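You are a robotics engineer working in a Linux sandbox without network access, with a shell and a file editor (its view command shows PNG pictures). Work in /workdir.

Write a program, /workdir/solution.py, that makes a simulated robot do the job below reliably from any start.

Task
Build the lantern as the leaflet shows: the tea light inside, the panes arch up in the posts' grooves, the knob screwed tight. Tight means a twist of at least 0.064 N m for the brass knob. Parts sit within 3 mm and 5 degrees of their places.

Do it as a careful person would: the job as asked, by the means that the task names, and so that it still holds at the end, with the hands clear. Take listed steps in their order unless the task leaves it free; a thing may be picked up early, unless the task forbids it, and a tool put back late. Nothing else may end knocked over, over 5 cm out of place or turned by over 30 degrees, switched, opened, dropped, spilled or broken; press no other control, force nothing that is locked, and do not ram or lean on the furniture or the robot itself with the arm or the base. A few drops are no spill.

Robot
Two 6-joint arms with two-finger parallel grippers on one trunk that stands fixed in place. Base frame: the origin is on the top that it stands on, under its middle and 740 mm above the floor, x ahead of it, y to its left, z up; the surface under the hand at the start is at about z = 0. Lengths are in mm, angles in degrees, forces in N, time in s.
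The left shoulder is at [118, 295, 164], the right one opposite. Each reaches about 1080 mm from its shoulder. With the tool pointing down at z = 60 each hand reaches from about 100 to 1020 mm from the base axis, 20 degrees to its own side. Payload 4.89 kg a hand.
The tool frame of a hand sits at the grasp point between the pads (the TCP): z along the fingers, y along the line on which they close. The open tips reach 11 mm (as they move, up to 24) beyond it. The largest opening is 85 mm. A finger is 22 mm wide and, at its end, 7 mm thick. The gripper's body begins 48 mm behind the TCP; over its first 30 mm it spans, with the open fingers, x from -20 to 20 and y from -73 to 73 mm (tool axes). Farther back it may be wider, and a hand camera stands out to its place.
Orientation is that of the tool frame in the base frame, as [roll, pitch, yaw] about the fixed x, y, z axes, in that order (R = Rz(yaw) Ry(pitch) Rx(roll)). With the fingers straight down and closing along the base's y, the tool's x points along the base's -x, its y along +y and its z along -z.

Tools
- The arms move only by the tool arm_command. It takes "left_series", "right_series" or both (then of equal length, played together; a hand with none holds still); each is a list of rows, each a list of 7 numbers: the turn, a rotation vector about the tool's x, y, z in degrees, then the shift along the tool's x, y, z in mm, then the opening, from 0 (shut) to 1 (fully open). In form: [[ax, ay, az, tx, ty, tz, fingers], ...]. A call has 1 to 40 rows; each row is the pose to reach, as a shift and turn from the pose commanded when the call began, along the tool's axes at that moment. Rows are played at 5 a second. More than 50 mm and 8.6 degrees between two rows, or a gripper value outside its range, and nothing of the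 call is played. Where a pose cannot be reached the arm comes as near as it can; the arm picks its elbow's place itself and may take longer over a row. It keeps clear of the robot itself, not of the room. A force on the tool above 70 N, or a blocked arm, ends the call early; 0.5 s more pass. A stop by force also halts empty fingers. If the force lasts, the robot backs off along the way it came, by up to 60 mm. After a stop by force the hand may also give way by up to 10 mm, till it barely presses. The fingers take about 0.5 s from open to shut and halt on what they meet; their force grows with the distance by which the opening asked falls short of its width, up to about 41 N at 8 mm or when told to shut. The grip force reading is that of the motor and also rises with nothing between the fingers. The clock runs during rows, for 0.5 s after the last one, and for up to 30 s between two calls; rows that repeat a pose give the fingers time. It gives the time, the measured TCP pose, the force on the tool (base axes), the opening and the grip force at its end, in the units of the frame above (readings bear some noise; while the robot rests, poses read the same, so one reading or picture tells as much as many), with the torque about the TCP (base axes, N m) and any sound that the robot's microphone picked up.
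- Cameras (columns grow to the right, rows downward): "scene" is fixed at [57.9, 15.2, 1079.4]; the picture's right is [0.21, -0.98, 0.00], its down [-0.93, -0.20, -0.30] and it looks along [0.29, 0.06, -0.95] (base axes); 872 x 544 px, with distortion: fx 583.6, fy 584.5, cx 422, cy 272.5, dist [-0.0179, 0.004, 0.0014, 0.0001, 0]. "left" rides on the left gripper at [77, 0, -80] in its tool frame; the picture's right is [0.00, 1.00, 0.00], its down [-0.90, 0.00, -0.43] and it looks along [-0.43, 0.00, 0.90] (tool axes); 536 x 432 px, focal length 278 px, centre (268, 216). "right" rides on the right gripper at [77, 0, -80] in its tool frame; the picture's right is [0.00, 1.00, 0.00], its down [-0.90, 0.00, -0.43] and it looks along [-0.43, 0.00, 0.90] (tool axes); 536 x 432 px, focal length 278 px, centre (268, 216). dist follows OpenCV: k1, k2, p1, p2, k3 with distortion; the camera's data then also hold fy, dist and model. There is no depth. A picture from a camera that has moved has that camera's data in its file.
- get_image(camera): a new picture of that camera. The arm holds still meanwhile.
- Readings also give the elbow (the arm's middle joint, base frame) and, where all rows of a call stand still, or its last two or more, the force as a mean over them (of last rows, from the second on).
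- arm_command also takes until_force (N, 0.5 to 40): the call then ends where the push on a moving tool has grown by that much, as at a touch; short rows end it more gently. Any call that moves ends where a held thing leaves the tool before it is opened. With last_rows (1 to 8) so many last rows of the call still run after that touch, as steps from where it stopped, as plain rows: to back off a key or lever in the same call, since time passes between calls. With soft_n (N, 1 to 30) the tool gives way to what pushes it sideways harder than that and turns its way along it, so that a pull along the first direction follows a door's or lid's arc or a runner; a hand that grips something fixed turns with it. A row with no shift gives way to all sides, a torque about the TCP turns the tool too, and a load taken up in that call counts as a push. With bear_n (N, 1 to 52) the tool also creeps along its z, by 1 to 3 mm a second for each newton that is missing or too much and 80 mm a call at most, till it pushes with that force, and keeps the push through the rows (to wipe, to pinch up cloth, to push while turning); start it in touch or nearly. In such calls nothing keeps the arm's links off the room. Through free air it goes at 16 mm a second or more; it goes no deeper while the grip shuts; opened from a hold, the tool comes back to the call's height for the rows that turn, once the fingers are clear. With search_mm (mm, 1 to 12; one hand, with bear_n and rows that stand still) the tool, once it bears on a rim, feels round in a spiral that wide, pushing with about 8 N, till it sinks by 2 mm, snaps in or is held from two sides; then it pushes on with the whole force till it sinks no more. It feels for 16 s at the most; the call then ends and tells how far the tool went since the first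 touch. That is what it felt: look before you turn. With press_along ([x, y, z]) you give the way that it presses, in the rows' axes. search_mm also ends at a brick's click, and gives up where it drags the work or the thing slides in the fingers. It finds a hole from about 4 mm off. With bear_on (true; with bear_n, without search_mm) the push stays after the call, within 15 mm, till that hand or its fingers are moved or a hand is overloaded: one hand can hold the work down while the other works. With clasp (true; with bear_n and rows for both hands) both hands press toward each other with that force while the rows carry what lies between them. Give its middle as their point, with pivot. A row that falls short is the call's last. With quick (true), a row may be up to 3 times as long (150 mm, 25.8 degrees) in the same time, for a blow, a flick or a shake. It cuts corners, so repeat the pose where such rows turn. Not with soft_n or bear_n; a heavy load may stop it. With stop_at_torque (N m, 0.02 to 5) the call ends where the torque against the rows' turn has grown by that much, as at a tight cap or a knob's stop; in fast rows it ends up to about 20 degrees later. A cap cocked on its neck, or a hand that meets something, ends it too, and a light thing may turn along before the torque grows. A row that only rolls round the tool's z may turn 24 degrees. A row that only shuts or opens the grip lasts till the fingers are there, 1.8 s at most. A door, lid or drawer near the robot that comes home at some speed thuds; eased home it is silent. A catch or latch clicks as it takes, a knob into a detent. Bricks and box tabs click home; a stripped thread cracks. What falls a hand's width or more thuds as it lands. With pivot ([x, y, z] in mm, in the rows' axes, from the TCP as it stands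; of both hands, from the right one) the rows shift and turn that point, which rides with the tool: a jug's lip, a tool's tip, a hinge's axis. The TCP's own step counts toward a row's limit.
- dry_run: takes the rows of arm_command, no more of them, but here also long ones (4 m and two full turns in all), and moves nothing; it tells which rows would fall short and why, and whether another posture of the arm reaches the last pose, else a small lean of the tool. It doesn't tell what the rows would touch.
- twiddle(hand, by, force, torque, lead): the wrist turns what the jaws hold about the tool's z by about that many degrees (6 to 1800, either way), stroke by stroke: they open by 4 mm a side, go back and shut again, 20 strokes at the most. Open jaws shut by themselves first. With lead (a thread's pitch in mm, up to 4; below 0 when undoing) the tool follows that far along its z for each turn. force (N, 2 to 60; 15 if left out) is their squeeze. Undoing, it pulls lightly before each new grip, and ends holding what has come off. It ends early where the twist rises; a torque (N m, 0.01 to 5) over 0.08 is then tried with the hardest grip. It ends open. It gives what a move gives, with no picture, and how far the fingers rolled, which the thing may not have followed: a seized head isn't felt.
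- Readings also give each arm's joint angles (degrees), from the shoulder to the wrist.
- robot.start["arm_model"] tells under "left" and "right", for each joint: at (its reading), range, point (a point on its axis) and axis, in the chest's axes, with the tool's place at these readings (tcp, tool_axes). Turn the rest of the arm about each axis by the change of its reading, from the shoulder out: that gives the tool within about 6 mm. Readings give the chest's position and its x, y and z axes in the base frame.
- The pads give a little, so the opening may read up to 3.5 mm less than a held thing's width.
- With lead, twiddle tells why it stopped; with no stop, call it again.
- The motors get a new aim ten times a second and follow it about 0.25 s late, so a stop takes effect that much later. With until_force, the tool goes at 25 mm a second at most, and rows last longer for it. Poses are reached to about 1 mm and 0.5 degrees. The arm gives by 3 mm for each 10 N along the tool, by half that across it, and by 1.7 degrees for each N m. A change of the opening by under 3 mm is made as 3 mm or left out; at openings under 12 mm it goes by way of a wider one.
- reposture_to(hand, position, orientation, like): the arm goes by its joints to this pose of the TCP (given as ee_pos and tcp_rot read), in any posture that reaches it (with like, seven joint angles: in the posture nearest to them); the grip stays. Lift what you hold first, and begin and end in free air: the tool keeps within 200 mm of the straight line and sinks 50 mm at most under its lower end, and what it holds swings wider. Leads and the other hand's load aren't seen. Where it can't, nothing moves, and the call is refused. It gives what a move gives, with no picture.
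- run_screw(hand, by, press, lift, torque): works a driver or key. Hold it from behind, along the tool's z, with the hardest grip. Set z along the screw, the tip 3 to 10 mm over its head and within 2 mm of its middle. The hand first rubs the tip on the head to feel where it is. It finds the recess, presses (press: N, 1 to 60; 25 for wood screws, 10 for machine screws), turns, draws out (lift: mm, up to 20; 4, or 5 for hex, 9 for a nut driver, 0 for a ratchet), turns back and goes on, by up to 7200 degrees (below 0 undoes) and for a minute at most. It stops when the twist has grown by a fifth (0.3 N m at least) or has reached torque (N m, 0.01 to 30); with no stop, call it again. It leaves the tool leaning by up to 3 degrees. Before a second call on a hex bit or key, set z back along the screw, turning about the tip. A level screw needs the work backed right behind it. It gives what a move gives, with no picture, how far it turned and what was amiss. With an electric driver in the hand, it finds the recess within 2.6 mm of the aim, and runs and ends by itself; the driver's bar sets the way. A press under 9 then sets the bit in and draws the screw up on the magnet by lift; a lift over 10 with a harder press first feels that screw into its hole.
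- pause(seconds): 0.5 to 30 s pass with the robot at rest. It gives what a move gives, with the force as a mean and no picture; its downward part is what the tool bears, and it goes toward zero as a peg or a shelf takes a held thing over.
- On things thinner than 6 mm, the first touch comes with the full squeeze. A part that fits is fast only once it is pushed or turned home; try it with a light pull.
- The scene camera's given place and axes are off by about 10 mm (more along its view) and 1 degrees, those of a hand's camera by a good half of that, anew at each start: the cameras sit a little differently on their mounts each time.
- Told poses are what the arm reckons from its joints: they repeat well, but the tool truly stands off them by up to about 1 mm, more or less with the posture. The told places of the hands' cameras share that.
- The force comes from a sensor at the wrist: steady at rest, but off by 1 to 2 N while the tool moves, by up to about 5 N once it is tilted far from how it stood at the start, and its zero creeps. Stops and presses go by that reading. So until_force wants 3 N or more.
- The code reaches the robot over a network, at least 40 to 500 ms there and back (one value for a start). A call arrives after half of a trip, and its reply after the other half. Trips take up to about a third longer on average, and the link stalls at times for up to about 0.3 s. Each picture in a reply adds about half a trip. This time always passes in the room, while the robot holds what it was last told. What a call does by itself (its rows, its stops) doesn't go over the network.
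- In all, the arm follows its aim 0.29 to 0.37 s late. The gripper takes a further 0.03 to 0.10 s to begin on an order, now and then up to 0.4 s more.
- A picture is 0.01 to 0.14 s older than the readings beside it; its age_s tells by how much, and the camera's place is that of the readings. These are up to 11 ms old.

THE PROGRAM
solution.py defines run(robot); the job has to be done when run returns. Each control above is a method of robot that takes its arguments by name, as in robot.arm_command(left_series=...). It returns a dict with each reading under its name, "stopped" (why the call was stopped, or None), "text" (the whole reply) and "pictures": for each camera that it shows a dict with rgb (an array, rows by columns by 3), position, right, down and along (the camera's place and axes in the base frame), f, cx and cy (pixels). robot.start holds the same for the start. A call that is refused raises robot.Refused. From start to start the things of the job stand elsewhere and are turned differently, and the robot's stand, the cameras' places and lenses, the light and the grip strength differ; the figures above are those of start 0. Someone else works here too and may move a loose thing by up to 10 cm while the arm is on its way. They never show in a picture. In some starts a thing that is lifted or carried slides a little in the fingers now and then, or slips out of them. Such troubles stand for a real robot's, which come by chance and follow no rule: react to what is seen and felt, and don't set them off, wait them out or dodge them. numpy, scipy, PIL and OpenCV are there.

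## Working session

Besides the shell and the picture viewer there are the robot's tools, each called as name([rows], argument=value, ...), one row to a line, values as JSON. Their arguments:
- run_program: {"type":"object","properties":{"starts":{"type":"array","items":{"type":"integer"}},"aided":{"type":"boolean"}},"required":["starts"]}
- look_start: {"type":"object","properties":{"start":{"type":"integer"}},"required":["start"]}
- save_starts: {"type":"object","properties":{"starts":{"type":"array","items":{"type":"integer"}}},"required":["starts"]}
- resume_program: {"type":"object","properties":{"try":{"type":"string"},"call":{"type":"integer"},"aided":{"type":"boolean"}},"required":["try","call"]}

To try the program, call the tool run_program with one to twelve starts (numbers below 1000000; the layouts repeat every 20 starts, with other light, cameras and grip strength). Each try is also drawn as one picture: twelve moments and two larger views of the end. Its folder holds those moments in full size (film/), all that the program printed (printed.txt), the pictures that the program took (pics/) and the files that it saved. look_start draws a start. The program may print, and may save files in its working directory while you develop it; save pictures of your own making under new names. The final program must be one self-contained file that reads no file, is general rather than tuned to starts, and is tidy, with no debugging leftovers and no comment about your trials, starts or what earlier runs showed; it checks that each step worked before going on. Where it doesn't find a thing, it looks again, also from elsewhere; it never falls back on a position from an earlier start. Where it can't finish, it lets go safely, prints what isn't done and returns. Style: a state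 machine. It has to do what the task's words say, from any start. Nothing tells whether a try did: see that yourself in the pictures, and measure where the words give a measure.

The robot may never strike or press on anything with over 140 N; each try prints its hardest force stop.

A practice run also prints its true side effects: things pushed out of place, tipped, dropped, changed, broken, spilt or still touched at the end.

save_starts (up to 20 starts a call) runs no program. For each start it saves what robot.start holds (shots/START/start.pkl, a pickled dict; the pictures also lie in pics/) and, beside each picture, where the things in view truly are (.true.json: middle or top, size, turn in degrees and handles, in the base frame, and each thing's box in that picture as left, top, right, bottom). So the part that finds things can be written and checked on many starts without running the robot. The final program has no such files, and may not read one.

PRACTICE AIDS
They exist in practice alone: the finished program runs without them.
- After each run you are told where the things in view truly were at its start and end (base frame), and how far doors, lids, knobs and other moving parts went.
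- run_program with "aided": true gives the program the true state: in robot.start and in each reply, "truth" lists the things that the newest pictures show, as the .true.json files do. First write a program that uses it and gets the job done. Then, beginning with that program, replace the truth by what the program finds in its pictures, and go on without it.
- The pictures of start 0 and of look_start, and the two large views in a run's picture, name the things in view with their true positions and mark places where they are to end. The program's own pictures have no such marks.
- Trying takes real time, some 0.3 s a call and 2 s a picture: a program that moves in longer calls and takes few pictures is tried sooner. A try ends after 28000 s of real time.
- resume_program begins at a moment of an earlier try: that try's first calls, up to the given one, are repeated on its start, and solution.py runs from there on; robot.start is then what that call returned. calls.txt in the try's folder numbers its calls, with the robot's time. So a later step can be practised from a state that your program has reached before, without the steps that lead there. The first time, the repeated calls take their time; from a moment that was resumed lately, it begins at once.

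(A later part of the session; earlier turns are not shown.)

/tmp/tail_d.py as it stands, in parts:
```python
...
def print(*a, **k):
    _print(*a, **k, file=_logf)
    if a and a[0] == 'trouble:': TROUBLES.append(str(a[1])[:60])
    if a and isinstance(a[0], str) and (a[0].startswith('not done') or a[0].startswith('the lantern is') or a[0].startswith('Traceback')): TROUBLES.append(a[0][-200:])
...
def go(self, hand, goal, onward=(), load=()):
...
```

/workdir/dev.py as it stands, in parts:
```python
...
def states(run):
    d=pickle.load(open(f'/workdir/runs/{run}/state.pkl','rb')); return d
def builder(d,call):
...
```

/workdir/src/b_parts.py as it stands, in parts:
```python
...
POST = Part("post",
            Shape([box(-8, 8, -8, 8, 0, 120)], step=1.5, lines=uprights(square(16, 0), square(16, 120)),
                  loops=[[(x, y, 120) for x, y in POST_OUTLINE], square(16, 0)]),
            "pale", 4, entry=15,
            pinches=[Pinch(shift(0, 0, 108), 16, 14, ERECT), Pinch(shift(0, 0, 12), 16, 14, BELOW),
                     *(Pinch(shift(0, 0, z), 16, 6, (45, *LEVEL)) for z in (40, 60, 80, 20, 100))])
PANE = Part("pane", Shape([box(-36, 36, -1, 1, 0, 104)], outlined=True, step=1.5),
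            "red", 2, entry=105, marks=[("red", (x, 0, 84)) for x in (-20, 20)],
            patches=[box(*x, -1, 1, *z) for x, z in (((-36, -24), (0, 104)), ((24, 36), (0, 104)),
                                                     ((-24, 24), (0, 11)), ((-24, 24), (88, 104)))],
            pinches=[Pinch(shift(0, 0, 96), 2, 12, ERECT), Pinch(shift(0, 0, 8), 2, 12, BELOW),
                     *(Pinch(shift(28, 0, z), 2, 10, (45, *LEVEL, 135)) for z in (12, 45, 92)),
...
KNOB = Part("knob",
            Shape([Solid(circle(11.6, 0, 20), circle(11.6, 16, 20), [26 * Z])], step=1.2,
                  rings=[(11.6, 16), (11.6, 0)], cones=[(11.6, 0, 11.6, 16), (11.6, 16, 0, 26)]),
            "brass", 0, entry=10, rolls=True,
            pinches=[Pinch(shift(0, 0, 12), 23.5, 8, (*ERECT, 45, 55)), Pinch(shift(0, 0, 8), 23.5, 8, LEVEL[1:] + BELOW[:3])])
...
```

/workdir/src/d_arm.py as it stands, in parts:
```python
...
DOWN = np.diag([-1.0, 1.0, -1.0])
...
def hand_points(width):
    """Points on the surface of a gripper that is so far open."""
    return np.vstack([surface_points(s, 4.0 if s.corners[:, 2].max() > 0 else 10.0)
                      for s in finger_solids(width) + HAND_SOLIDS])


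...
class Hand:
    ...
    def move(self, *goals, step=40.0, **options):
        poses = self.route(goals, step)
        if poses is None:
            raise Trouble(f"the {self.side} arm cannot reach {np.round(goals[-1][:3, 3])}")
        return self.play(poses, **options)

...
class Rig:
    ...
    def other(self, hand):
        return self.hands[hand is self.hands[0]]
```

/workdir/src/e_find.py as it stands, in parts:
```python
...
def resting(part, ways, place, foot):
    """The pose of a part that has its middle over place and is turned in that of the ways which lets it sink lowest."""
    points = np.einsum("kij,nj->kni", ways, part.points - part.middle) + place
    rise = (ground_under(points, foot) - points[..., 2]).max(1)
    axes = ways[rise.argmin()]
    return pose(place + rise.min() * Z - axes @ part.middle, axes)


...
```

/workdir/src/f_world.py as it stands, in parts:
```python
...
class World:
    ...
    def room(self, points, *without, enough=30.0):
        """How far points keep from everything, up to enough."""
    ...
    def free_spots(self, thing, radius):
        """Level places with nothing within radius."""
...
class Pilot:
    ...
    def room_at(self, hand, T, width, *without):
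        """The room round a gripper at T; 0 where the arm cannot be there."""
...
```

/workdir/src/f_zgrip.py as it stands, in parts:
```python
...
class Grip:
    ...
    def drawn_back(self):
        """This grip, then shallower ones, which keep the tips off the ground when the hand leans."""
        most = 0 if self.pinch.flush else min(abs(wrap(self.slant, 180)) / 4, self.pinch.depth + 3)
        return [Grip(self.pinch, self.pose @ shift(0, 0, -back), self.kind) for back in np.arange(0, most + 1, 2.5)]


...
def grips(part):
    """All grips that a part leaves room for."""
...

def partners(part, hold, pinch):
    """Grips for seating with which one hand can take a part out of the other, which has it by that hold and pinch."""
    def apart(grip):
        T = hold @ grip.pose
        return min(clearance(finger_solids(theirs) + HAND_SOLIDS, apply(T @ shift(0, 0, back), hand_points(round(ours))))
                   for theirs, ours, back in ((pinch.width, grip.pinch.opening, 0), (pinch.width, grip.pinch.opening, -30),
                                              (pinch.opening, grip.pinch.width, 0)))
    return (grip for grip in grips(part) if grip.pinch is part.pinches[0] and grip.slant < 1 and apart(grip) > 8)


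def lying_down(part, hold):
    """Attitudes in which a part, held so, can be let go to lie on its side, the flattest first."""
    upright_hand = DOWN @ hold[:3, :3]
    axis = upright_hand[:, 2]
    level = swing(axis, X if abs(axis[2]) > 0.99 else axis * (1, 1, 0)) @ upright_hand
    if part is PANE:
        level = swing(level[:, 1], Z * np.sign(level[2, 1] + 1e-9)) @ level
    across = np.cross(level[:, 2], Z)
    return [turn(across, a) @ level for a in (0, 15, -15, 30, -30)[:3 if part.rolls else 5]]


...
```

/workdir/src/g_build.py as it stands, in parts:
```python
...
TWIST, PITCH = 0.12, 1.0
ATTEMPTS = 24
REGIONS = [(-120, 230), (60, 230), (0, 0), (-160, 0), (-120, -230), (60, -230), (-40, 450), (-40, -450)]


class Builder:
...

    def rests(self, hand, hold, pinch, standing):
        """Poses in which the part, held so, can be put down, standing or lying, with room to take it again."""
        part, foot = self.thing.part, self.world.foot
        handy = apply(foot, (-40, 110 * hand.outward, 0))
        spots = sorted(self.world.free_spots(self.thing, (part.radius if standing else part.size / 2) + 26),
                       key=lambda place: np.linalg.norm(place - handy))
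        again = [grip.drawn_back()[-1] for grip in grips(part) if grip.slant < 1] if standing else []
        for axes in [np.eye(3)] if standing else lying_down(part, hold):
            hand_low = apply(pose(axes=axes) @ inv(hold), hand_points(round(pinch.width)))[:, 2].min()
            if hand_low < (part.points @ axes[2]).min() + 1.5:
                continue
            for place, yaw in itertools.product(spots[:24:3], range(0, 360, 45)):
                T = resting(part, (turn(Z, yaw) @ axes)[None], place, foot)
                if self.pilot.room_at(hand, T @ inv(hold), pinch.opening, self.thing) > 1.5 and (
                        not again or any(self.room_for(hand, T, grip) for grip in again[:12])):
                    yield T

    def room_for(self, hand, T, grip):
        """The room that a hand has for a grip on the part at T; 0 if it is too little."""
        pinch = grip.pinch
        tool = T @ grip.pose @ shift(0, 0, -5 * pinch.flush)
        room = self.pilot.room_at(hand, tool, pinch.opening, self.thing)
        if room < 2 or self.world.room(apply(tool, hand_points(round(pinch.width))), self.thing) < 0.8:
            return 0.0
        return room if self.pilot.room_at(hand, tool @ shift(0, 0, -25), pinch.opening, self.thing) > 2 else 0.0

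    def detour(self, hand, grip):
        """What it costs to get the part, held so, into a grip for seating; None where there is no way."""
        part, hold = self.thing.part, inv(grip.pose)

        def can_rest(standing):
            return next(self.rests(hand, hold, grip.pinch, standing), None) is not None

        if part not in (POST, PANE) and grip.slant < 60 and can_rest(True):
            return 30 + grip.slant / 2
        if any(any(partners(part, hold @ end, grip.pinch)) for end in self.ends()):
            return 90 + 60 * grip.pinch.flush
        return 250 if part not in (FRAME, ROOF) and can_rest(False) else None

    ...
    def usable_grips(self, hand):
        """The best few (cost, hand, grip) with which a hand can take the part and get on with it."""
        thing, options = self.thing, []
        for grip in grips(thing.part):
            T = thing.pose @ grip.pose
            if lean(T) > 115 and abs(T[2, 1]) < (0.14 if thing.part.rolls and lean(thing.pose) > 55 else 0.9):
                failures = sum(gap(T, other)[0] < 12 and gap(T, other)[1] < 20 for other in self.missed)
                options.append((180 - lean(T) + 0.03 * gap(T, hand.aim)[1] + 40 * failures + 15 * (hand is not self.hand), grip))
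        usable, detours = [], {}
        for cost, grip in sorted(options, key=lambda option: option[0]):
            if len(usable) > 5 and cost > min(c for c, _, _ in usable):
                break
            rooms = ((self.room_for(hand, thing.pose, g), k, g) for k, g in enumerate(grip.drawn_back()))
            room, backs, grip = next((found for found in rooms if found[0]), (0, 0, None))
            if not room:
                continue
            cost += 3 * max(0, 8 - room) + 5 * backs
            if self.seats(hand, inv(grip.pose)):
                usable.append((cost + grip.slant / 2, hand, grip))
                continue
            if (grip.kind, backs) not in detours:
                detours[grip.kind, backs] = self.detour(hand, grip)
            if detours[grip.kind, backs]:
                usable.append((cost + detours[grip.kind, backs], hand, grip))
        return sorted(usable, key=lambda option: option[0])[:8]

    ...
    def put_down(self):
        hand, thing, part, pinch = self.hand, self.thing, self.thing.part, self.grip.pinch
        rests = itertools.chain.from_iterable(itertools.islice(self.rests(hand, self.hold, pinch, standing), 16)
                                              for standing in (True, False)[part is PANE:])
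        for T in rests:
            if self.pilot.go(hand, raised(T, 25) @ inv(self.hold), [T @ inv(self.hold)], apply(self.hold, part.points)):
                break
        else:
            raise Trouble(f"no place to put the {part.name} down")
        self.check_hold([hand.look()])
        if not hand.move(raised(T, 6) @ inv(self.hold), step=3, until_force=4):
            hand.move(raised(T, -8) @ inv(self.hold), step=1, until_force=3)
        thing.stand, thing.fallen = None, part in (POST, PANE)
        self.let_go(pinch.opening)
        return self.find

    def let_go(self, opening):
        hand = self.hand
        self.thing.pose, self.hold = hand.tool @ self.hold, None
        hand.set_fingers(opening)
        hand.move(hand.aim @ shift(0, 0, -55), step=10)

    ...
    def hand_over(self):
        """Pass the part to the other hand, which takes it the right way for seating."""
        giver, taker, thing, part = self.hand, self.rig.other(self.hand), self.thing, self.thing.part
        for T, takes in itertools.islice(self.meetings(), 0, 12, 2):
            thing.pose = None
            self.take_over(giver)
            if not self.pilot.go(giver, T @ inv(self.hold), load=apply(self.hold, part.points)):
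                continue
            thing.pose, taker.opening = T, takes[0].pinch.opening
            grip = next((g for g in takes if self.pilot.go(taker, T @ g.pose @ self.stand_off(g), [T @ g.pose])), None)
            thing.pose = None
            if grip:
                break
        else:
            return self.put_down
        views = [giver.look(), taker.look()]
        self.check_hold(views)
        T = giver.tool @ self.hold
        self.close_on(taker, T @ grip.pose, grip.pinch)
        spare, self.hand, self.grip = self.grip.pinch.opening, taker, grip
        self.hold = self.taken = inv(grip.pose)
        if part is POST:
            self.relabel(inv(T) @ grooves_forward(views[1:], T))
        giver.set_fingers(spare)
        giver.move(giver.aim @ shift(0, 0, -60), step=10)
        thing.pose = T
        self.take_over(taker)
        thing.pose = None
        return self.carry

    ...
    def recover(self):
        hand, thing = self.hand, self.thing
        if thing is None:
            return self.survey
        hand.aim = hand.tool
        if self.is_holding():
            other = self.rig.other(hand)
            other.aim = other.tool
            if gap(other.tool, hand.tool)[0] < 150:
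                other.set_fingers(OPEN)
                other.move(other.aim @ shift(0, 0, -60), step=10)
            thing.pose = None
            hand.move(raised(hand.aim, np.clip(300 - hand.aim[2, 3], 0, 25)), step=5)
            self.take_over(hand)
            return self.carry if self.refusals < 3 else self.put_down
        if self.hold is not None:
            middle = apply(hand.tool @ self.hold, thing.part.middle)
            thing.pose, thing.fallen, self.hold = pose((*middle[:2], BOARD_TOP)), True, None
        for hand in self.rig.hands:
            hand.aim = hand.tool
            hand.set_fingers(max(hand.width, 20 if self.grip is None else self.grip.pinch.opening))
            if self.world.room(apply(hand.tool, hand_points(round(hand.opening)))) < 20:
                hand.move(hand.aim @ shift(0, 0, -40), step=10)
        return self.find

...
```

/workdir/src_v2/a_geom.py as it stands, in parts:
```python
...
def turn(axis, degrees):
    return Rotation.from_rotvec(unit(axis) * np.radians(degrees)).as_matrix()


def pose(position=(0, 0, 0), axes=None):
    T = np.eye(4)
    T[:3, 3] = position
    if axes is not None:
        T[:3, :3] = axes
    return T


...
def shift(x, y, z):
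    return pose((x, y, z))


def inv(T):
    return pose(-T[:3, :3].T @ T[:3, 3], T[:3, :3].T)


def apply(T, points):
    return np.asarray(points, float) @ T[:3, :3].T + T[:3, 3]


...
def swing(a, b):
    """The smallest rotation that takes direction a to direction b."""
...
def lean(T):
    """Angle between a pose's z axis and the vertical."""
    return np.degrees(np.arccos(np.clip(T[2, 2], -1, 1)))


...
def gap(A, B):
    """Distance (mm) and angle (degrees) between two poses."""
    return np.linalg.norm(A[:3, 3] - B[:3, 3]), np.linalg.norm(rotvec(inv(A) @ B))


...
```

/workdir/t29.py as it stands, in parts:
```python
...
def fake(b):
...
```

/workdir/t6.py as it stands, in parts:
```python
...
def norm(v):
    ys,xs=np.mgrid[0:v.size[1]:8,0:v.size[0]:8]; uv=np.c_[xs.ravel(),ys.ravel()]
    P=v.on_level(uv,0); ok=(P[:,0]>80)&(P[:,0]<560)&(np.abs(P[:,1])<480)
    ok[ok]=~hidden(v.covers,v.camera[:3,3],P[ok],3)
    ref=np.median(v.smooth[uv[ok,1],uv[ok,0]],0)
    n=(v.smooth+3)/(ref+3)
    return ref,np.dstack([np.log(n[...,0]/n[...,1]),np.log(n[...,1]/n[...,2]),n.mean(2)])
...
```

```bash
cd /workdir; cat > t31.py <<'EOF'
from t29 import *
d=states('019_start12'); call=next(c for c,(nm,_,n) in sorted(d['saved'].items()) if nm=='approach' and builder(d,c).thing.part.name=='knob')
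b=fake(builder(d,call)); th=b.thing; th.fallen=True
for A,p in ((turn(Y,90),(300,230,0)),(turn(Y,139),(300,230,0))):
  th.pose=resting(KNOB,A[None],np.array(p,float),b.world.foot); h=b.rig.hands[0]
  for g in grips(KNOB):
    T=th.pose@g.pose
    if lean(T)>115 and abs(T[2,1])<.14:
        low=[round(apply(x.pose,hand_points(round(x.pinch.width)))[:,2].min(),1) for x in g.drawn_back()]
        print(g.kind,'lean %.0f'%(180-lean(T)),[round(b.world.room(apply(th.pose@x.pose,hand_points(round(x.pinch.width))),th),1) for x in g.drawn_back()],[round(b.room_for(h,th.pose,x),1) for x in g.drawn_back()],'low standing',low)
EOF
timeout 300 python3 t31.py; cat src/e_find.py | sed -n 1,290p
```

```text
(0, 0, -55.0) lean 35 [0.0, np.float64(0.0), np.float64(0.5), np.float64(2.6), np.float64(4.6)] [0.0, 0.0, 0.0, np.float64(4.1), np.float64(6.1)] low standing [np.float64(-17.7), np.float64(-16.3), np.float64(-14.9), np.float64(-13.4), np.float64(-12.0)]
(0, 0, -45.0) lean 45 [np.float64(0.8), np.float64(0.1), np.float64(0.2), np.float64(1.2), np.float64(2.9)] [0.0, 0.0, 0.0, np.float64(2.5), np.float64(4.2)] low standing [np.float64(-1.4), np.float64(0.4), np.float64(2.1), np.float64(3.9), np.float64(5.7)]
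(0, 0, -32.0) lean 58 [np.float64(0.4), np.float64(0.7), np.float64(0.2), np.float64(0.4)] [0.0, 0.0, 0.0, 0.0] low standing [np.float64(-0.6), np.float64(1.5), np.float64(3.7), np.float64(5.8)]
(0, 0, 32.0) lean 58 [0.0, 0.0, 0.0, 0.0] [0.0, 0.0, 0.0, 0.0] low standing [np.float64(-0.6), np.float64(1.5), np.float64(3.7), np.float64(5.8)]
(0, 0, 45.0) lean 45 [np.float64(1.0), np.float64(0.3), np.float64(0.2), np.float64(1.2), np.float64(2.9)] [0.0, 0.0, 0.0, 0.0, 0.0] low standing [np.float64(-1.4), np.float64(0.4), np.float64(2.1), np.float64(3.9), np.float64(5.7)]
(0, 0, 55.0) lean 35 [0.0, np.float64(0.0), np.float64(0.5), np.float64(2.6), np.float64(4.6)] [0.0, 0.0, 0.0, 0.0, 0.0] low standing [np.float64(-1.6), np.float64(-0.1), np.float64(1.3), np.float64(2.7), np.float64(4.2)]
(1, 0, -148.0) lean 58 [0.0, 0.0, 0.0, 0.0] [0.0, 0.0, 0.0, 0.0] low standing [np.float64(-196.5), np.float64(-198.6), np.float64(-200.7), np.float64(-202.8)]
(1, 0, -135.0) lean 45 [np.float64(4.3), np.float64(6.0), np.float64(7.8), np.float64(9.6), np.float64(11.3)] [0.0, 0.0, 0.0, 0.0, 0.0] low standing [np.float64(-173.1), np.float64(-174.9), np.float64(-176.6), np.float64(-178.4), np.float64(-180.2)]
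(1, 0, -125.0) lean 35 [np.float64(4.5), np.float64(6.0), np.float64(7.4), np.float64(9.5), np.float64(11.1)] [0.0, 0.0, 0.0, 0.0, 0.0] low standing [np.float64(-148.7), np.float64(-150.2), np.float64(-151.6), np.float64(-153.0), np.float64(-154.5)]
(1, 0, -110.0) lean 20 [np.float64(3.5), np.float64(5.2), np.float64(7.5), np.float64(9.2), np.float64(11.2)] [0.0, 0.0, 0.0, 0.0, 0.0] low standing [np.float64(-127.9), np.float64(-128.8), np.float64(-129.6), np.float64(-130.5), np.float64(-131.3)]
(1, 0, -100.0) lean 10 [np.float64(2.6), np.float64(4.8), np.float64(6.9), np.float64(9.0), np.float64(11.2)] [np.float64(4.1), np.float64(6.3), np.float64(8.7), np.float64(10.6), np.float64(12.9)] low standing [np.float64(-110.8), np.float64(-111.2), np.float64(-111.6), np.float64(-112.1), np.float64(-112.5)]
(1, 0, -90.0) lean 0 [np.float64(1.3), np.float64(3.8), np.float64(6.3), np.float64(8.8), np.float64(11.3)] [np.float64(3.1), np.float64(5.6), np.float64(8.1), np.float64(10.6), np.float64(13.1)] low standing [np.float64(-90.0), np.float64(-90.0), np.float64(-90.0), np.float64(-90.0), np.float64(-90.0)]
(1, 0, -80.0) lean 10 [np.float64(0.4), np.float64(2.0), np.float64(4.4), np.float64(6.9), np.float64(9.4)] [0.0, np.float64(3.8), np.float64(6.2), np.float64(8.7), np.float64(11.2)] low standing [np.float64(-73.2), np.float64(-72.8), np.float64(-72.3), np.float64(-71.9), np.float64(-71.5)]
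(1, 0, -70.0) lean 20 [np.float64(1.3), np.float64(1.4), np.float64(2.7), np.float64(5.1), np.float64(7.4)] [0.0, np.float64(2.1), np.float64(4.4), np.float64(6.8), np.float64(9.1)] low standing [np.float64(-54.0), np.float64(-53.1), np.float64(-52.2), np.float64(-51.4), np.float64(-50.5)]
(1, 0, 70.0) lean 20 [np.float64(1.6), np.float64(1.4), np.float64(2.7), np.float64(5.1), np.float64(7.4)] [0.0, np.float64(2.1), np.float64(4.4), np.float64(6.8), np.float64(9.1)] low standing [np.float64(-10.7), np.float64(-9.9), np.float64(-9.0), np.float64(-8.2), np.float64(-7.3)]
(1, 0, 80.0) lean 10 [np.float64(0.4), np.float64(2.0), np.float64(4.4), np.float64(6.9), np.float64(9.4)] [0.0, np.float64(3.8), np.float64(6.2), np.float64(8.7), np.float64(11.2)] low standing [np.float64(-29.9), np.float64(-29.5), np.float64(-29.1), np.float64(-28.6), np.float64(-28.2)]
(1, 0, 90.0) lean 0 [np.float64(1.3), np.float64(3.8), np.float64(6.3), np.float64(8.8), np.float64(11.3)] [np.float64(3.1), np.float64(5.6), np.float64(8.1), np.float64(10.6), np.float64(13.1)] low standing [np.float64(-48.0), np.float64(-48.0), np.float64(-48.0), np.float64(-48.0), np.float64(-48.0)]
(1, 0, 100.0) lean 10 [np.float64(2.6), np.float64(4.8), np.float64(6.9), np.float64(9.0), np.float64(11.2)] [np.float64(4.1), np.float64(6.3), np.float64(8.7), np.float64(10.6), np.float64(12.9)] low standing [np.float64(-71.1), np.float64(-71.6), np.float64(-72.0), np.float64(-72.4), np.float64(-72.9)]
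(1, 0, 110.0) lean 20 [np.float64(3.5), np.float64(5.2), np.float64(7.5), np.float64(9.2), np.float64(11.2)] [0.0, 0.0, 0.0, 0.0, 0.0] low standing [np.float64(-103.5), np.float64(-104.4), np.float64(-105.2), np.float64(-106.1), np.float64(-106.9)]
(1, 0, 125.0) lean 35 [np.float64(4.5), np.float64(5.9), np.float64(7.4), np.float64(9.5), np.float64(11.1)] [0.0, 0.0, 0.0, 0.0, 0.0] low standing [np.float64(-148.7), np.float64(-150.2), np.float64(-151.6), np.float64(-153.0), np.float64(-154.5)]
(1, 0, 135.0) lean 45 [np.float64(4.3), np.float64(6.0), np.float64(7.8), np.float64(9.6), np.float64(11.3)] [0.0, 0.0, 0.0, 0.0, 0.0] low standing [np.float64(-173.1), np.float64(-174.9), np.float64(-176.6), np.float64(-178.4), np.float64(-180.2)]
(1, 0, 148.0) lean 58 [np.float64(4.2), np.float64(5.8), np.float64(7.7), np.float64(9.5)] [0.0, 0.0, 0.0, 0.0] low standing [np.float64(-196.5), np.float64(-198.6), np.float64(-200.7), np.float64(-202.8)]
(1, 0, -164.0) lean 25 [np.float64(6.0), np.float64(8.2)] [0.0, 0.0] low standing [np.float64(-210.8), np.float64(-213.2)]
(1, 0, -164.0) lean 57 [np.float64(5.1), np.float64(6.4)] [0.0, 0.0] low standing [np.float64(-210.8), np.float64(-213.2)]
(1, 0, -148.0) lean 9 [np.float64(6.0), np.float64(8.2), np.float64(10.5), np.float64(12.6)] [np.float64(7.5), np.float64(9.8), np.float64(11.9), np.float64(14.2)] low standing [np.float64(-196.5), np.float64(-198.6), np.float64(-200.7), np.float64(-202.8)]
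(1, 0, -135.0) lean 4 [np.float64(4.9), np.float64(7.4), np.float64(9.9), np.float64(12.4), np.float64(14.9)] [np.float64(6.7), np.float64(9.2), np.float64(11.7), np.float64(14.2), np.float64(16.7)] low standing [np.float64(-173.1), np.float64(-174.9), np.float64(-176.6), np.float64(-178.4), np.float64(-180.2)]
(1, 0, -125.0) lean 14 [np.float64(3.2), np.float64(5.6), np.float64(8.1), np.float64(10.5), np.float64(12.9)] [np.float64(5.0), np.float64(7.4), np.float64(9.8), np.float64(12.3), np.float64(14.7)] low standing [np.float64(-148.7), np.float64(-150.2), np.float64(-151.6), np.float64(-153.0), np.float64(-154.5)]
(1, 0, -110.0) lean 29 [np.float64(2.4), np.float64(3.5), np.float64(5.7), np.float64(7.9), np.float64(10.0)] [np.float64(2.9), np.float64(5.1), np.float64(7.3), np.float64(9.5), np.float64(11.6)] low standing [np.float64(-127.9), np.float64(-128.8), np.float64(-129.6), np.float64(-130.5), np.float64(-131.3)]
(1, 0, -100.0) lean 39 [np.float64(3.2), np.float64(3.1), np.float64(4.4), np.float64(6.3), np.float64(8.3)] [np.float64(3.4), np.float64(3.8), np.float64(5.8), np.float64(7.7), np.float64(9.7)] low standing [np.float64(-110.8), np.float64(-111.2), np.float64(-111.6), np.float64(-112.1), np.float64(-112.5)]
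(1, 0, -90.0) lean 49 [np.float64(4.1), np.float64(4.0), np.float64(3.3), np.float64(5.0), np.float64(6.6)] [np.float64(3.5), np.float64(3.7), np.float64(4.5), np.float64(6.2), np.float64(7.8)] low standing [np.float64(-90.0), np.float64(-90.0), np.float64(-90.0), np.float64(-90.0), np.float64(-90.0)]
(1, 0, -80.0) lean 59 [np.float64(3.6), np.float64(3.9), np.float64(4.4), np.float64(3.9), np.float64(5.2)] [np.float64(4.5), np.float64(4.1), np.float64(3.6), np.float64(4.9), np.float64(6.2)] low standing [np.float64(-73.2), np.float64(-72.8), np.float64(-72.3), np.float64(-71.9), np.float64(-71.5)]
(1, 0, 80.0) lean 59 [0.0, 0.0, 0.0, 0.0, 0.0] [0.0, 0.0, 0.0, 0.0, 0.0] low standing [np.float64(-29.9), np.float64(-29.5), np.float64(-29.1), np.float64(-28.6), np.float64(-28.2)]
(1, 0, 90.0) lean 49 [np.float64(4.1), np.float64(4.2), np.float64(3.3), np.float64(5.0), np.float64(6.6)] [0.0, 0.0, 0.0, 0.0, 0.0] low standing [np.float64(-48.0), np.float64(-48.0), np.float64(-48.0), np.float64(-48.0), np.float64(-48.0)]
(1, 0, 100.0) lean 39 [np.float64(3.4), np.float64(3.1), np.float64(4.4), np.float64(6.3), np.float64(8.3)] [0.0, 0.0, 0.0, 0.0, 0.0] low standing [np.float64(-71.1), np.float64(-71.6), np.float64(-72.0), np.float64(-72.4), np.float64(-72.9)]
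(1, 0, 110.0) lean 29 [np.float64(2.4), np.float64(3.5), np.float64(5.7), np.float64(7.9), np.float64(10.0)] [0.0, 0.0, 0.0, 0.0, 0.0] low standing [np.float64(-103.5), np.float64(-104.4), np.float64(-105.2), np.float64(-106.1), np.float64(-106.9)]
(1, 0, 125.0) lean 14 [np.float64(3.2), np.float64(5.6), np.float64(8.1), np.float64(10.5), np.float64(12.9)] [np.float64(5.0), np.float64(7.4), np.float64(9.8), np.float64(12.3), np.float64(14.7)] low standing [np.float64(-148.7), np.float64(-150.2), np.float64(-151.6), np.float64(-153.0), np.float64(-154.5)]
(1, 0, 135.0) lean 4 [np.float64(4.9), np.float64(7.4), np.float64(9.9), np.float64(12.4), np.float64(14.9)] [np.float64(6.7), np.float64(9.2), np.float64(11.7), np.float64(14.2), np.float64(16.7)] low standing [np.float64(-173.1), np.float64(-174.9), np.float64(-176.6), np.float64(-178.4), np.float64(-180.2)]
(1, 0, 148.0) lean 9 [np.float64(5.9), np.float64(8.2), np.float64(10.5), np.float64(12.6)] [np.float64(7.5), np.float64(9.8), np.float64(11.9), np.float64(14.2)] low standing [np.float64(-196.5), np.float64(-198.6), np.float64(-200.7), np.float64(-202.8)]
(1, 0, 164.0) lean 57 [np.float64(0.4), np.float64(1.8)] [0.0, 0.0] low standing [np.float64(-210.8), np.float64(-213.2)]
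(1, 0, 164.0) lean 25 [np.float64(6.0), np.float64(8.2)] [0.0, 0.0] low standing [np.float64(-210.8), np.float64(-213.2)]
# ------------------------------------------------------------------ finding things by their colours


def ramp(values, zero, one):
    return ((values - zero) / (one - zero)).clip(0, 1)


def colours(view):
    """Maps, 0 to 1, of the kit's colours; the grey of the work top is the measure."""
    if "colours" in view.cache:
        return view.cache["colours"]
    rows, columns = np.mgrid[4:view.size[1]:8, 4:view.size[0]:8].reshape(2, -1)
    ground = view.on_level(np.c_[columns, rows], 0)
    free = ~view.outline(view.covers, 4)[rows, columns]
    near = free & (ground[:, 0] > 80) & (ground[:, 0] < 540) & (np.abs(ground[:, 1]) < 500)
    samples = view.smooth[rows, columns][near if near.sum() > 200 else free]
    plain = np.ptp(samples, axis=1) < 0.25 * samples.mean(1)
    samples = samples[plain] if plain.sum() > 100 else samples
    level = samples.mean(1)
    middling = (level >= np.percentile(level, 25)) & (level <= np.percentile(level, 75))
    rgb = (view.smooth + 5) / (np.median(samples[middling], 0) + 5)
    warm, yellow, bright = np.log(rgb[..., 0] / rgb[..., 1]), np.log(rgb[..., 1] / rgb[..., 2]), rgb.mean(2)
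    glare = ramp(view.smooth[..., 0], 235, 250) * ramp(yellow, 0.17, 0.27)
    grey = ramp(np.abs(warm - 0.03), 0.2, 0.13) * ramp(yellow, 0.32, 0.22)
    tint = cv2.erode(cv2.GaussianBlur(warm + yellow, (0, 0), 1.0), np.ones((3, 3)))
    cream = ramp(tint, 0.045, 0.085) * ramp(bright, 0.35, 0.5) * cv2.erode(grey, np.ones((3, 3)))
    view.cache["colours"] = maps = {
        "brass": np.maximum(ramp(yellow, 0.5, 0.7) * ramp(warm, -0.05, 0.05) * ramp(warm, 0.7, 0.55), glare),
        "wood": ramp(yellow, 0.13, 0.25) * ramp(warm, 0.05, 0.13) * ramp(warm, 0.6, 0.45),
        "green": ramp(warm, -0.12, -0.22) * ramp(yellow, 0.08, 0.18),
        "red": ramp(warm, 0.35, 0.6) * ramp(yellow, 0.45, 0.3),
        "dark": ramp(bright, 0.85, 0.7) * grey,
        "pale": grey * (1 - glare) * np.maximum(ramp(bright, 1.35, 1.6) * ramp(yellow, -0.03, 0.01), cream)}
    return maps


def find_foot(views):
    """The foot's rough pose, from the board's rim, its racks and the dark foot, and how well they match."""
    cell, half = 4.0, 95
    xs, ys = np.arange(-200, 900, cell), np.arange(-800, 800, cell)
    spots = np.stack([*np.meshgrid(xs, ys, indexing="ij"), np.full((len(xs), len(ys)), 15.0)], -1)
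    plans, seen = np.zeros((2,) + spots.shape[:2], np.float32), np.zeros(spots.shape[:2], np.float32)
    for view in views:
        uv = view.project(spots)
        clear = view.lookup(~view.outline(view.covers, 6), uv, False)
        seen += clear
        for plan, colour in zip(plans, ("wood", "dark")):
            plan += clear * view.lookup(cv2.blur(colours(view)[colour], (3, 3)), uv, 0)
    plans /= np.maximum(seen, 1)
    local = np.stack([*np.mgrid[-half:half + 1, -half:half + 1] * cell, np.full((2 * half + 1,) * 2, -19.0)], -1)
    depth = [s.distance(local.reshape(-1, 3) * (1, 1, 0) + s.middle * Z).reshape(local.shape[:2])
             for s in [BOARD, FOOT.solids[0]] + RACKS]
    wood = ((depth[0] <= 0) & (depth[0] > -4.2)) + 0.5 * (np.min(depth[2:], 0) < 0)
    patterns = [cv2.GaussianBlur(p.astype(np.float32), (0, 0), 1.2) for p in (wood, depth[1] < 0)]
    best = (-1.0, None)
    for yaw in np.arange(-180, 180, 2.0):
        turning = cv2.getRotationMatrix2D((half, half), yaw, 1)
        wood_match, dark_match = (cv2.matchTemplate(plan, cv2.warpAffine(p, turning, p.shape), method)
                                  for plan, p, method in zip(plans, patterns, (cv2.TM_CCORR_NORMED, cv2.TM_CCORR)))
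        match = wood_match * (0.5 + 0.5 * dark_match / patterns[1].sum())
        i, j = np.unravel_index(match.argmax(), match.shape)
        if match[i, j] > best[0]:
            best = (match[i, j], upright((xs[i + half], ys[j + half], FOOT_TOP), yaw))
    return best[1], best[0]


def find_leaflet(views, foot):
    """The pose of the leaflet's stand, in the middle of its front edge."""
    slope = unit((193, 0, 265))
    inside = [s * slope + y * Y for s in (8, 30, 60) for y in np.linspace(-203, 203, 12)]
    outside = [s * slope + y * Y for s in range(10, 100, 10) for y in (-222, 222)]
    outside += [(-10, y, 0) for y in np.linspace(-200, 200, 12)]
    guess = foot @ shift(LEAFLET_AHEAD, 0, -FOOT_TOP)
    twists = grid((25, 5), (300, 6), (0, 0), (0, 0), (0, 0), (4, 2))
    merit = np.zeros(len(twists))
    for view in views:
        pale = np.where(view.outline(view.covers, 6), 0, colours(view)["pale"] - 0.5)
        for points, sign in ((inside, 1), (outside, -1)):
            merit += sign * view.lookup(pale, view.project(moved_points(guess, twists, apply(guess, points))), 0).sum(1)
    return guess @ twist(twists[merit.argmax()])


def gaps(points, known, foot):
    """How far each point keeps from the ground and from the known things; below 0 inside."""
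    return np.min([points[:, 2], BOARD.distance(apply(inv(foot), points))]
                  + [solid.distance(apply(inv(T), points)) for solids, T in known for solid in solids], 0)


def sightings(view, part, known, masks, foot):
    """Places where a patch of the part's colour and of about its size shows, outside the masks."""
    mask = (colours(view)[part.colour] > 0.5) & ~view.outline(view.covers + masks, 2)
    thin = 1 if part is PANE else 2
    labels, count = ndimage.label(widen(widen(widen(mask, 1), -thin - 1), thin))
    found = []
    for k, region in enumerate(ndimage.find_objects(labels)):
        patch = ndimage.binary_fill_holes(labels[region] == k + 1)
        uv = np.array(ndimage.center_of_mass(patch))[::-1] + (region[1].start, region[0].start)
        sight = np.linspace(view.camera[:3, 3], view.on_level(uv, -1)[0], 200)
        behind = sight[np.argmax(gaps(sight, known, foot) < 0)]
        place = view.on_level(uv, behind[2] + min(part.middle[2], part.radius))[0]
        x, y, _ = apply(inv(foot), place)
        if place[0] < 60 or x > 230 or abs(y) > 560:
            continue
        ratio = patch.sum() * (np.linalg.norm(place - view.camera[:3, 3]) / view.focal[0]) ** 2 / part.area
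        if 0.2 < ratio < 4:
            found.append((abs(np.log(ratio)), place))
    return [place for _, place in sorted(found, key=lambda f: f[0])]


def ground_under(points, foot):
    """Height of the table, the board, the racks or the foot under each point."""
    local = apply(inv(foot), points)
    height = np.zeros(local.shape[:-1])
    for solid in [BOARD] + RACKS + FOOT.solids:
        height[((local > solid.low) & (local < solid.high))[..., :2].all(-1)] = FOOT_TOP + solid.high[2]
    return height


def resting(part, ways, place, foot):
    """The pose of a part that has its middle over place and is turned in that of the ways which lets it sink lowest."""
    points = np.einsum("kij,nj->kni", ways, part.points - part.middle) + place
    rise = (ground_under(points, foot) - points[..., 2]).max(1)
    axes = ways[rise.argmin()]
    return pose(place + rise.min() * Z - axes @ part.middle, axes)


def settled(part, T, foot):
    """The pose that a part near T comes to: flat on what is under it, or tipped over an edge."""
    axis = T[:3, 2]
    axes = swing(axis, Z if lean(T) < 55 else axis * (1, 1, 0)) @ T[:3, :3]
    most = np.degrees(np.arctan2(BOARD_TOP, 0.8 * part.radius)) + 8
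    tips = [np.eye(3)] + [turn(foot[:3, :3] @ turn(Z, 90 * k) @ X, a) for k in range(4) for a in np.linspace(0, most, 30)[1:]]
    return resting(part, np.array(tips) @ axes, apply(T, part.middle), foot)


def attitudes(part):
    """Ways in which a part may lie: upright, leaning over an edge, or toppled."""
    yaws = np.arange(0, 360 / part.turns, 6.0) if part.turns else [0.0]
    slant = min(22.0, 700 / part.radius)
    leans = [np.eye(3)] + [turn(turn(Z, a) @ X, slant) for a in range(0, 360, 90)]
    ways = [[L @ turn(Z, yaw) for yaw in yaws] for L in leans]
    if part.rolls:
        ways += [[turn(Z, yaw + a) @ turn(Y, 90) for yaw in np.arange(0, 90, 7.5)] for a in range(0, 360, 90)]
    return ways


def likeness(views, part, T, known):
    """How well a part's outline at T matches a patch of its colour, 0 to 1; the worst view counts."""
    scores = []
    for view in views:
        maps = colours(view)
        free = ~view.outline(view.covers + known, 2)
        own = view.outline([(part.hull, T)])
        inside, round_it = widen(own, -1) & free, widen(own, 5) & ~widen(own, 2) & free
        if inside.sum() > max(12, 0.25 * widen(own, -1).sum()) and round_it.any():
            score = min(1.0, maps[part.colour][inside].mean() / 0.85) - maps[part.colour][round_it].mean()
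            for colour, point in part.marks:
                uv = view.project(apply(T, [point]))
                if view.lookup(free, uv, False)[0] and not hidden([(part.hull, T)], view.camera[:3, 3], apply(T, [point]), 0):
                    score -= 0.15 * (1 - view.lookup(maps[colour], uv, 0)[0])
            scores.append(score)
    return min(scores, default=0.0)


def sureness(views, part, body, known):
    """How well colour and edges speak for a fitted body, 0 to 1; many good edges make up for a dull colour."""
    like = likeness(views, part, body.pose, known)
    return max(0.6 * like + 0.4 * body.support, min(body.support - 0.13, like + 0.35) * (body.seen > 120))


def refit(views, part, T, known, sigma, reaches):
    """A part fitted from T on, by level shifts, a rise, and turns about its middle."""
    body = Loose(T, sigma, pose(apply(T, part.middle)), part.shape)
    fit(views, [body], known, reaches)
    return body


def refine(views, part, T, known, foot):
    """The pose of a loose part that is about at T, and how sure that is, 0 to 1."""
    turning = 5 if part.turns or lean(T) > 55 else 0
    free = refit(views, part, T, known, (4, 4, 4, 8, 8, turning), (6, 4, 3, 2))
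    free = body = refit(views, part, free.pose, known, (4, 4, 4, 8, 8, turning), (3, 2))
    for reaches in ((6, 4, 3), (3, 2)):
        body = refit(views, part, settled(part, body.pose, foot), known, (4, 4, 0.4, 0.2, 0.2, turning), reaches)
    return max([(body.pose, sureness(views, part, body, known)), (free.pose, sureness(views, part, free, known) - 0.12)],
               key=lambda found: found[1])


def recognise(views, part, place, known, foot, reach=15):
    """The part's pose near place and how sure that is, 0 to 1."""
    shifts = grid((reach, 3), (reach, 3), (0, 0))
    probes = part.points[::len(part.points) // 80 + 1]
    maps = [np.where(view.outline(view.covers + known, 1), 0.5, cv2.blur(colours(view)[part.colour], (3, 3)))
            for view in views]
    trials = []
    for ways in attitudes(part):
        poses = [resting(part, axes[None], place, foot) for axes in ways]
        points = np.array([apply(T, probes) for T in poses])[:, None] + shifts[None, :, None]
        merit = sum(view.lookup(m, view.project(points), 0.5).mean(-1) for view, m in zip(views, maps))
        i, j = np.unravel_index((merit - 1e-4 * np.abs(shifts).sum(1)).argmax(), merit.shape)
        trials.append((merit[i, j], pose(shifts[j]) @ poses[i]))
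    enough = max(merit for merit, _ in trials) - 0.12 * len(views)
    found = [refine(views, part, T, known, foot) for merit, T in trials if merit > enough]
    found += [refine(views, part, T @ part.flip, known, foot) for T, sure in found if lean(T) > 55 and sure > 0.4]
    return max(found, key=lambda f: f[1])


def tumble(views, part, place, masks, foot, seed):
    """A pose near place, in any attitude, in which the part lies on its colour: the best of many guesses breed."""
    random, parents, children = np.random.default_rng(seed), 60, 40
    maps = [np.where(view.outline(view.covers + masks, 1), np.float32(0.45), colours(view)[part.colour]) for view in views]
    turns = Rotation.from_quat(random.normal(size=(parents * children, 4)))
    middles = place + 15 * random.normal(size=(parents * children, 3))
    for spread in np.geomspace(1, 0.05, 16):
        points = np.einsum("kij,nj->kni", turns.as_matrix(), part.probes - part.middle) + middles[:, None]
        height = (points[..., 2] - ground_under(points, foot)).min(1)
        merit = np.mean([view.lookup(cv2.GaussianBlur(m, (0, 0), 0.8 + spread * part.size / 20), view.project(points), 0.45)
                         for view, m in zip(views, maps)], (0, 2))
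        merit -= np.clip(-0.02 * (height + 1), 0, 0.2) + np.clip(0.002 * (height - 2), 0, 0.05)
        best = np.repeat(np.argsort(-merit)[:parents], children)
        noise = spread * random.normal(size=(len(best), 6)) * (np.arange(len(best)) % children > 0)[:, None]
        turns = Rotation.from_rotvec(30 * noise[:, 3:], degrees=True) * turns[best]
        middles = middles[best] + (4 + part.size / 12) * noise[:, :3]
    return pose(middles[0], turns[0].as_matrix()) @ pose(-part.middle)


def judge(views, part, body, known, masks):
    """How well colour and edges speak for a fitted body that may lie on or behind other things, 0 to 1."""
    shown, marked = [], []
    for view in views:
        free, eye = ~view.outline(view.covers + masks, 1), view.camera[:3, 3]
        for values, spots, own in ((shown, [(part.colour, part.probes)], []),
                                   (marked, [(c, [p]) for c, p in part.marks], [(part.hull, body.pose)])):
            for colour, points in spots:
                points = apply(body.pose, points)
                uv = view.project(points)
                open_to_view = view.lookup(free, uv, False) & ~hidden(known + own, eye, points, -1.5)
                values.extend(view.lookup(colours(view)[colour], uv, 0)[open_to_view])
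    if len(shown) < 20:
        return 0.0
    return 0.5 * min(1, np.mean(shown) / 0.85) + 0.5 * body.support - 0.2 * (1 - np.mean(marked or [0.7 if part.marks else 1]))


def oddness(part, T, known, foot):
    """How unlikely a pose is for a part at rest, 0 to 1: it sinks into things, or nothing bears its middle."""
    points = apply(T, part.points)
    room = gaps(points, known, foot)
    sunk = -(gaps(points, [], foot) if part in (POST, PANE, HOLDER) else room).min()
    if room.min() > 3:
        return 1.0
    contacts = cv2.convexHull(points[room <= 3, :2].astype(np.float32))
    overhang = -cv2.pointPolygonTest(contacts, tuple(apply(T, part.middle)[:2]), True)
    return max(ramp(sunk, 3, 8), ramp(np.float64(overhang), 0, 6))


def unravel(views, part, place, known, masks, foot, guesses=()):
    """The pose of a part that has fallen near place, and how sure that is, 0 to 1."""
    twins = [spin(Z, a) for a in (0, 22, 45, 67)] if part is POST else [np.eye(4), part.flip]
    guesses = [*guesses, *(tumble(views, part, place, masks, foot, seed) for seed in range(3))]
    if part not in (POST, PANE):
        guesses.append(recognise(views, part, apply(guesses[-1], part.middle), masks, foot, 9)[0])
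    found = []
    for T in guesses:
        for twin in twins:
            body = refit(views, part, T @ twin, known, (4, 4, 4, 8, 8, 8), (6, 4, 3, 2))
            body = refit(views, part, body.pose, known, (4, 4, 4, 8, 8, 8), (3, 2))
            sure = judge(views, part, body, known, masks) - 0.2 * oddness(part, body.pose, known, foot)
            found.append((sure + 0.25 * np.log(1 + body.matched), body.pose, sure))
    return max(found, key=lambda f: f[0])[1:]


def in_rack(views, part, T, known):
    """The fitted body of a post or a pane that stands in its rack about at T."""
    body = Loose(T, (2, 2, 0.4, 1.5 if part is PANE else 0.4, 0.4, 1), shape=part.shape)
    scan(views, body, grid((2, 1), (1, 1), (0, 0), (2.4, 0.6) if part is PANE else (0, 0), (0, 0), (0, 0)), known)
    fit(views, [body], known, reaches=(3, 2, 2))
    return body


def grooves_forward(views, T):
    """A post's pose, turned so that the dark notches in its top lie on its x and y."""
    notch = np.array([(x, y, 120) for x in (5, 6, 7) for y in (-0.5, 0, 0.5)])
    solid = np.array([(x, y, 120) for x in (5, 6) for y in (-4.5, 4.5)])
    dark = np.zeros(4)
    for view, k in itertools.product(views, range(4)):
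        inside, beside = (view.sample(view.project(apply(T @ spin(Z, 90 * k), p))).mean() for p in (notch, solid))
        dark[k] += (1 - inside / beside) / len(views)
    return T @ spin(Z, 90 * (dark + np.roll(dark, -1)).argmax())
```

```bash
cd /workdir; rm -rf src_v3; cp -r src src_v3; python3 - <<'EOF'
import re
p='src/f_zgrip.py'; s=open(p).read()
s=s.replace('''def partners(part, hold, pinch):''','''def from_above(part, T):
    """The grips that come from above to a part at T, and close across it where it may roll."""
    most = 0.14 if part.rolls and lean(T) > 55 else 0.9
    return [grip for grip in grips(part) if lean(T @ grip.pose) > 115 and abs((T @ grip.pose)[2, 1]) < most]


def partners(part, hold, pinch):''')
s=s.replace('''def lying_down(part, hold):
    """Attitudes in which a part, held so, can be let go to lie on its side, the flattest first."""
    upright_hand = DOWN @ hold[:3, :3]
    axis = upright_hand[:, 2]
    level = swing(axis, X if abs(axis[2]) > 0.99 else axis * (1, 1, 0)) @ upright_hand
    if part is PANE:
        level = swing(level[:, 1], Z * np.sign(level[2, 1] + 1e-9)) @ level
    across = np.cross(level[:, 2], Z)
    return [turn(across, a) @ level for a in (0, 15, -15, 30, -30)[:3 if part.rolls else 5]]
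''','''def attitudes_to_rest(part, hold, manner):
    """Attitudes in which a part, held so, can be let go "standing", "lying" or "as held"."""
    as_held = DOWN @ hold[:3, :3]
    if manner == "as held":
        return [as_held]
    if manner == "standing":
        return [] if part is PANE else [np.eye(3)]
    axis = as_held[:, 2]
    level = swing(axis, X if abs(axis[2]) > 0.99 else axis * (1, 1, 0)) @ as_held
    if part is PANE:
        level = swing(level[:, 1], Z * np.sign(level[2, 1] + 1e-9)) @ level
    across = np.cross(level[:, 2], Z)
    return [turn(across, a) @ level for a in (0, 15, -15, 30, -30)[:3 if part.rolls else 5]]
''')
open(p,'w').write(s)
p='src/g_build.py'; s=open(p).read()
a=s.index('    def rests(self'); b=s.index('    def room_for(self')
s=s[:a]+'''    def rests(self, hand, hold, pinch, manner):
        """Poses in which the part, held so, can be put down in that manner, with room to take it by a better grip."""
        part, foot = self.thing.part, self.world.foot
        handy = apply(foot, (-40, 110 * hand.outward, 0))
        spots = sorted(self.world.free_spots(self.thing, (part.radius if manner == "standing" else part.size / 2) + 26),
                       key=lambda place: np.linalg.norm(place - handy))
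        slant = {"standing": 1, "lying": 50 * part.rolls, "as held": 0}[manner]
        for axes in attitudes_to_rest(part, hold, manner):
            hand_low = apply(pose(axes=axes) @ inv(hold), hand_points(round(pinch.width)))[:, 2].min()
            if hand_low < (part.points @ axes[2]).min() + 1.5:
                continue
            better = [grip.drawn_back()[-1] for grip in from_above(part, pose(axes=axes)) if grip.slant < slant][:12]
            for place, yaw in itertools.product(spots[:24:3], range(0, 360, 45)):
                T = resting(part, (turn(Z, yaw) @ axes)[None], place, foot)
                if self.pilot.room_at(hand, T @ inv(hold), pinch.opening, self.thing) > 1.5 and (
                        not slant or any(self.room_for(hand, T, grip) for grip in better)):
                    yield T

'''+s[b:]
s=s.replace('''        def can_rest(standing):
            return next(self.rests(hand, hold, grip.pinch, standing), None) is not None

        if part not in (POST, PANE) and grip.slant < 60 and can_rest(True):''','''        def can_rest(manner):
            return next(self.rests(hand, hold, grip.pinch, manner), None) is not None

        if part is not POST and grip.slant < 60 and can_rest("standing"):''')
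s=s.replace('''and can_rest(False) else None''','''and can_rest("lying") else None''')
s=s.replace('''        for grip in grips(thing.part):
            T = thing.pose @ grip.pose
            if lean(T) > 115 and abs(T[2, 1]) < (0.14 if thing.part.rolls and lean(thing.pose) > 55 else 0.9):
                failures = sum(gap(T, other)[0] < 12 and gap(T, other)[1] < 20 for other in self.missed)
                options.append((180 - lean(T) + 0.03 * gap(T, hand.aim)[1] + 40 * failures + 15 * (hand is not self.hand), grip))
''','''        for grip in from_above(thing.part, thing.pose):
            T = thing.pose @ grip.pose
            failures = sum(gap(T, other)[0] < 12 and gap(T, other)[1] < 20 for other in self.missed)
            options.append((180 - lean(T) + 0.03 * gap(T, hand.aim)[1] + 40 * failures + 15 * (hand is not self.hand), grip))
''')
s=s.replace('''        rests = itertools.chain.from_iterable(itertools.islice(self.rests(hand, self.hold, pinch, standing), 16)
                                              for standing in (True, False)[part is PANE:])
        for T in rests:''','''        for T in (T for manner in ("standing", "lying", "as held")
                  for T in itertools.islice(self.rests(hand, self.hold, pinch, manner), 16)):''')
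s=s.replace('''thing.stand, thing.fallen = None, part in (POST, PANE)''','''thing.stand, thing.fallen = None, part is POST or lean(T) > 10''')
s=s.replace('''            if not self.pilot.go(giver, T @ inv(self.hold), load=apply(self.hold, part.points)):''','''            if not self.pilot.go(giver, T @ inv(self.hold), [T @ inv(self.hold) @ AWAY], apply(self.hold, part.points)):''')
s=s.replace('giver.move(giver.aim @ shift(0, 0, -60), step=10)','giver.move(giver.aim @ AWAY, step=10)')
s=s.replace('other.move(other.aim @ shift(0, 0, -60), step=10)','other.move(other.aim @ AWAY, step=10)')
s=s.replace('hand.move(hand.aim @ shift(0, 0, -55), step=10)','hand.move(hand.aim @ AWAY, step=10)')
s=s.replace('ATTEMPTS = 24\n','ATTEMPTS = 24\nAWAY = shift(0, 0, -55)\n')
open(p,'w').write(s)
EOF
sed -i 's/lying_down/attitudes_to_rest/' t29.py; nproc; for s in 1 2 3 4; do (timeout 550 python3 t29.py $s 6 knob > /tmp/k$s.txt 2>&1 &) ; done; sleep 200; cat /tmp/k?.txt
```

```text
2
start12 knob lean 90 at [ 450. -157.] rel [ 114. -214.] yaw -18 l(1, 0, 90.0)/0 down90 l(1, 0, 90.0)/0 down90 l(1, 0, 90.0)/0 down90 l(1, 0, 90.0)/0 t79
start12 knob lean 139 at [239.   9.] rel [-97. -46.] yaw -62 TROUBLE no way to take hold of the knob t0
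start6 knob lean 90 at [171.  55.] rel [-113.  150.] yaw 101 l(1, 0, 110.0)/20 down90 l(0, 0, 45.0)/45 TROUBLE the left arm cannot reach [175.  18.  66.] t89
start1 knob lean 90 at [283. 243.] rel [-101.  189.] yaw 33 l(0, 0, -45.0)/45 TROUBLE the left arm cannot reach [368. 195.  67.] t29
start1 knob lean 139 at [383. 192.] rel [ -2. 137.] yaw 68 l(1, 0, -125.0)/14 down105 l(1, 0, -90.0)/0 down90 l(1, 0, -90.0)/0 down90 l(1, 0, -90.0)/0 t75
start10 knob lean 90 at [ 153. -131.] rel [-182. -135.] yaw -123 r(1, 0, 90.0)/0 down90 r(0, 0, 45.0)/45 down0 TROUBLE no way to take hold of the knob t41
start4 knob lean 90 at [264.  35.] rel [-122.  181.] yaw -150 l(1, 0, 90.0)/0 down90 l(1, 0, 90.0)/0 down90 l(1, 0, 90.0)/0 down90 l(1, 0, 90.0)/0 t88
start4 knob lean 90 at [354. 140.] rel [-31. 286.] yaw 29 l(1, 0, -90.0)/0 down90 l(1, 0, -90.0)/0 down90 l(1, 0, -90.0)/0 down90 l(1, 0, -90.0)/0 t59
start4 knob lean 139 at [243.  78.] rel [-142.  223.] yaw -164 TROUBLE no way to take hold of the knob t13
start1 knob lean 90 at [483.  42.] rel [ 98. -14.] yaw 155 r(1, 0, -100.0)/10 down90 r(1, 0, -90.0)/0 down90 r(1, 0, -90.0)/0 down90 r(1, 0, -90.0)/0 t64
start1 knob lean 139 at [445. 346.] rel [ 60. 290.] yaw 133 l(1, 0, -135.0)/4 down90 l(0, 0, -45.0)/45 TROUBLE the left arm cannot reach [368. 195.  67.] t51
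```

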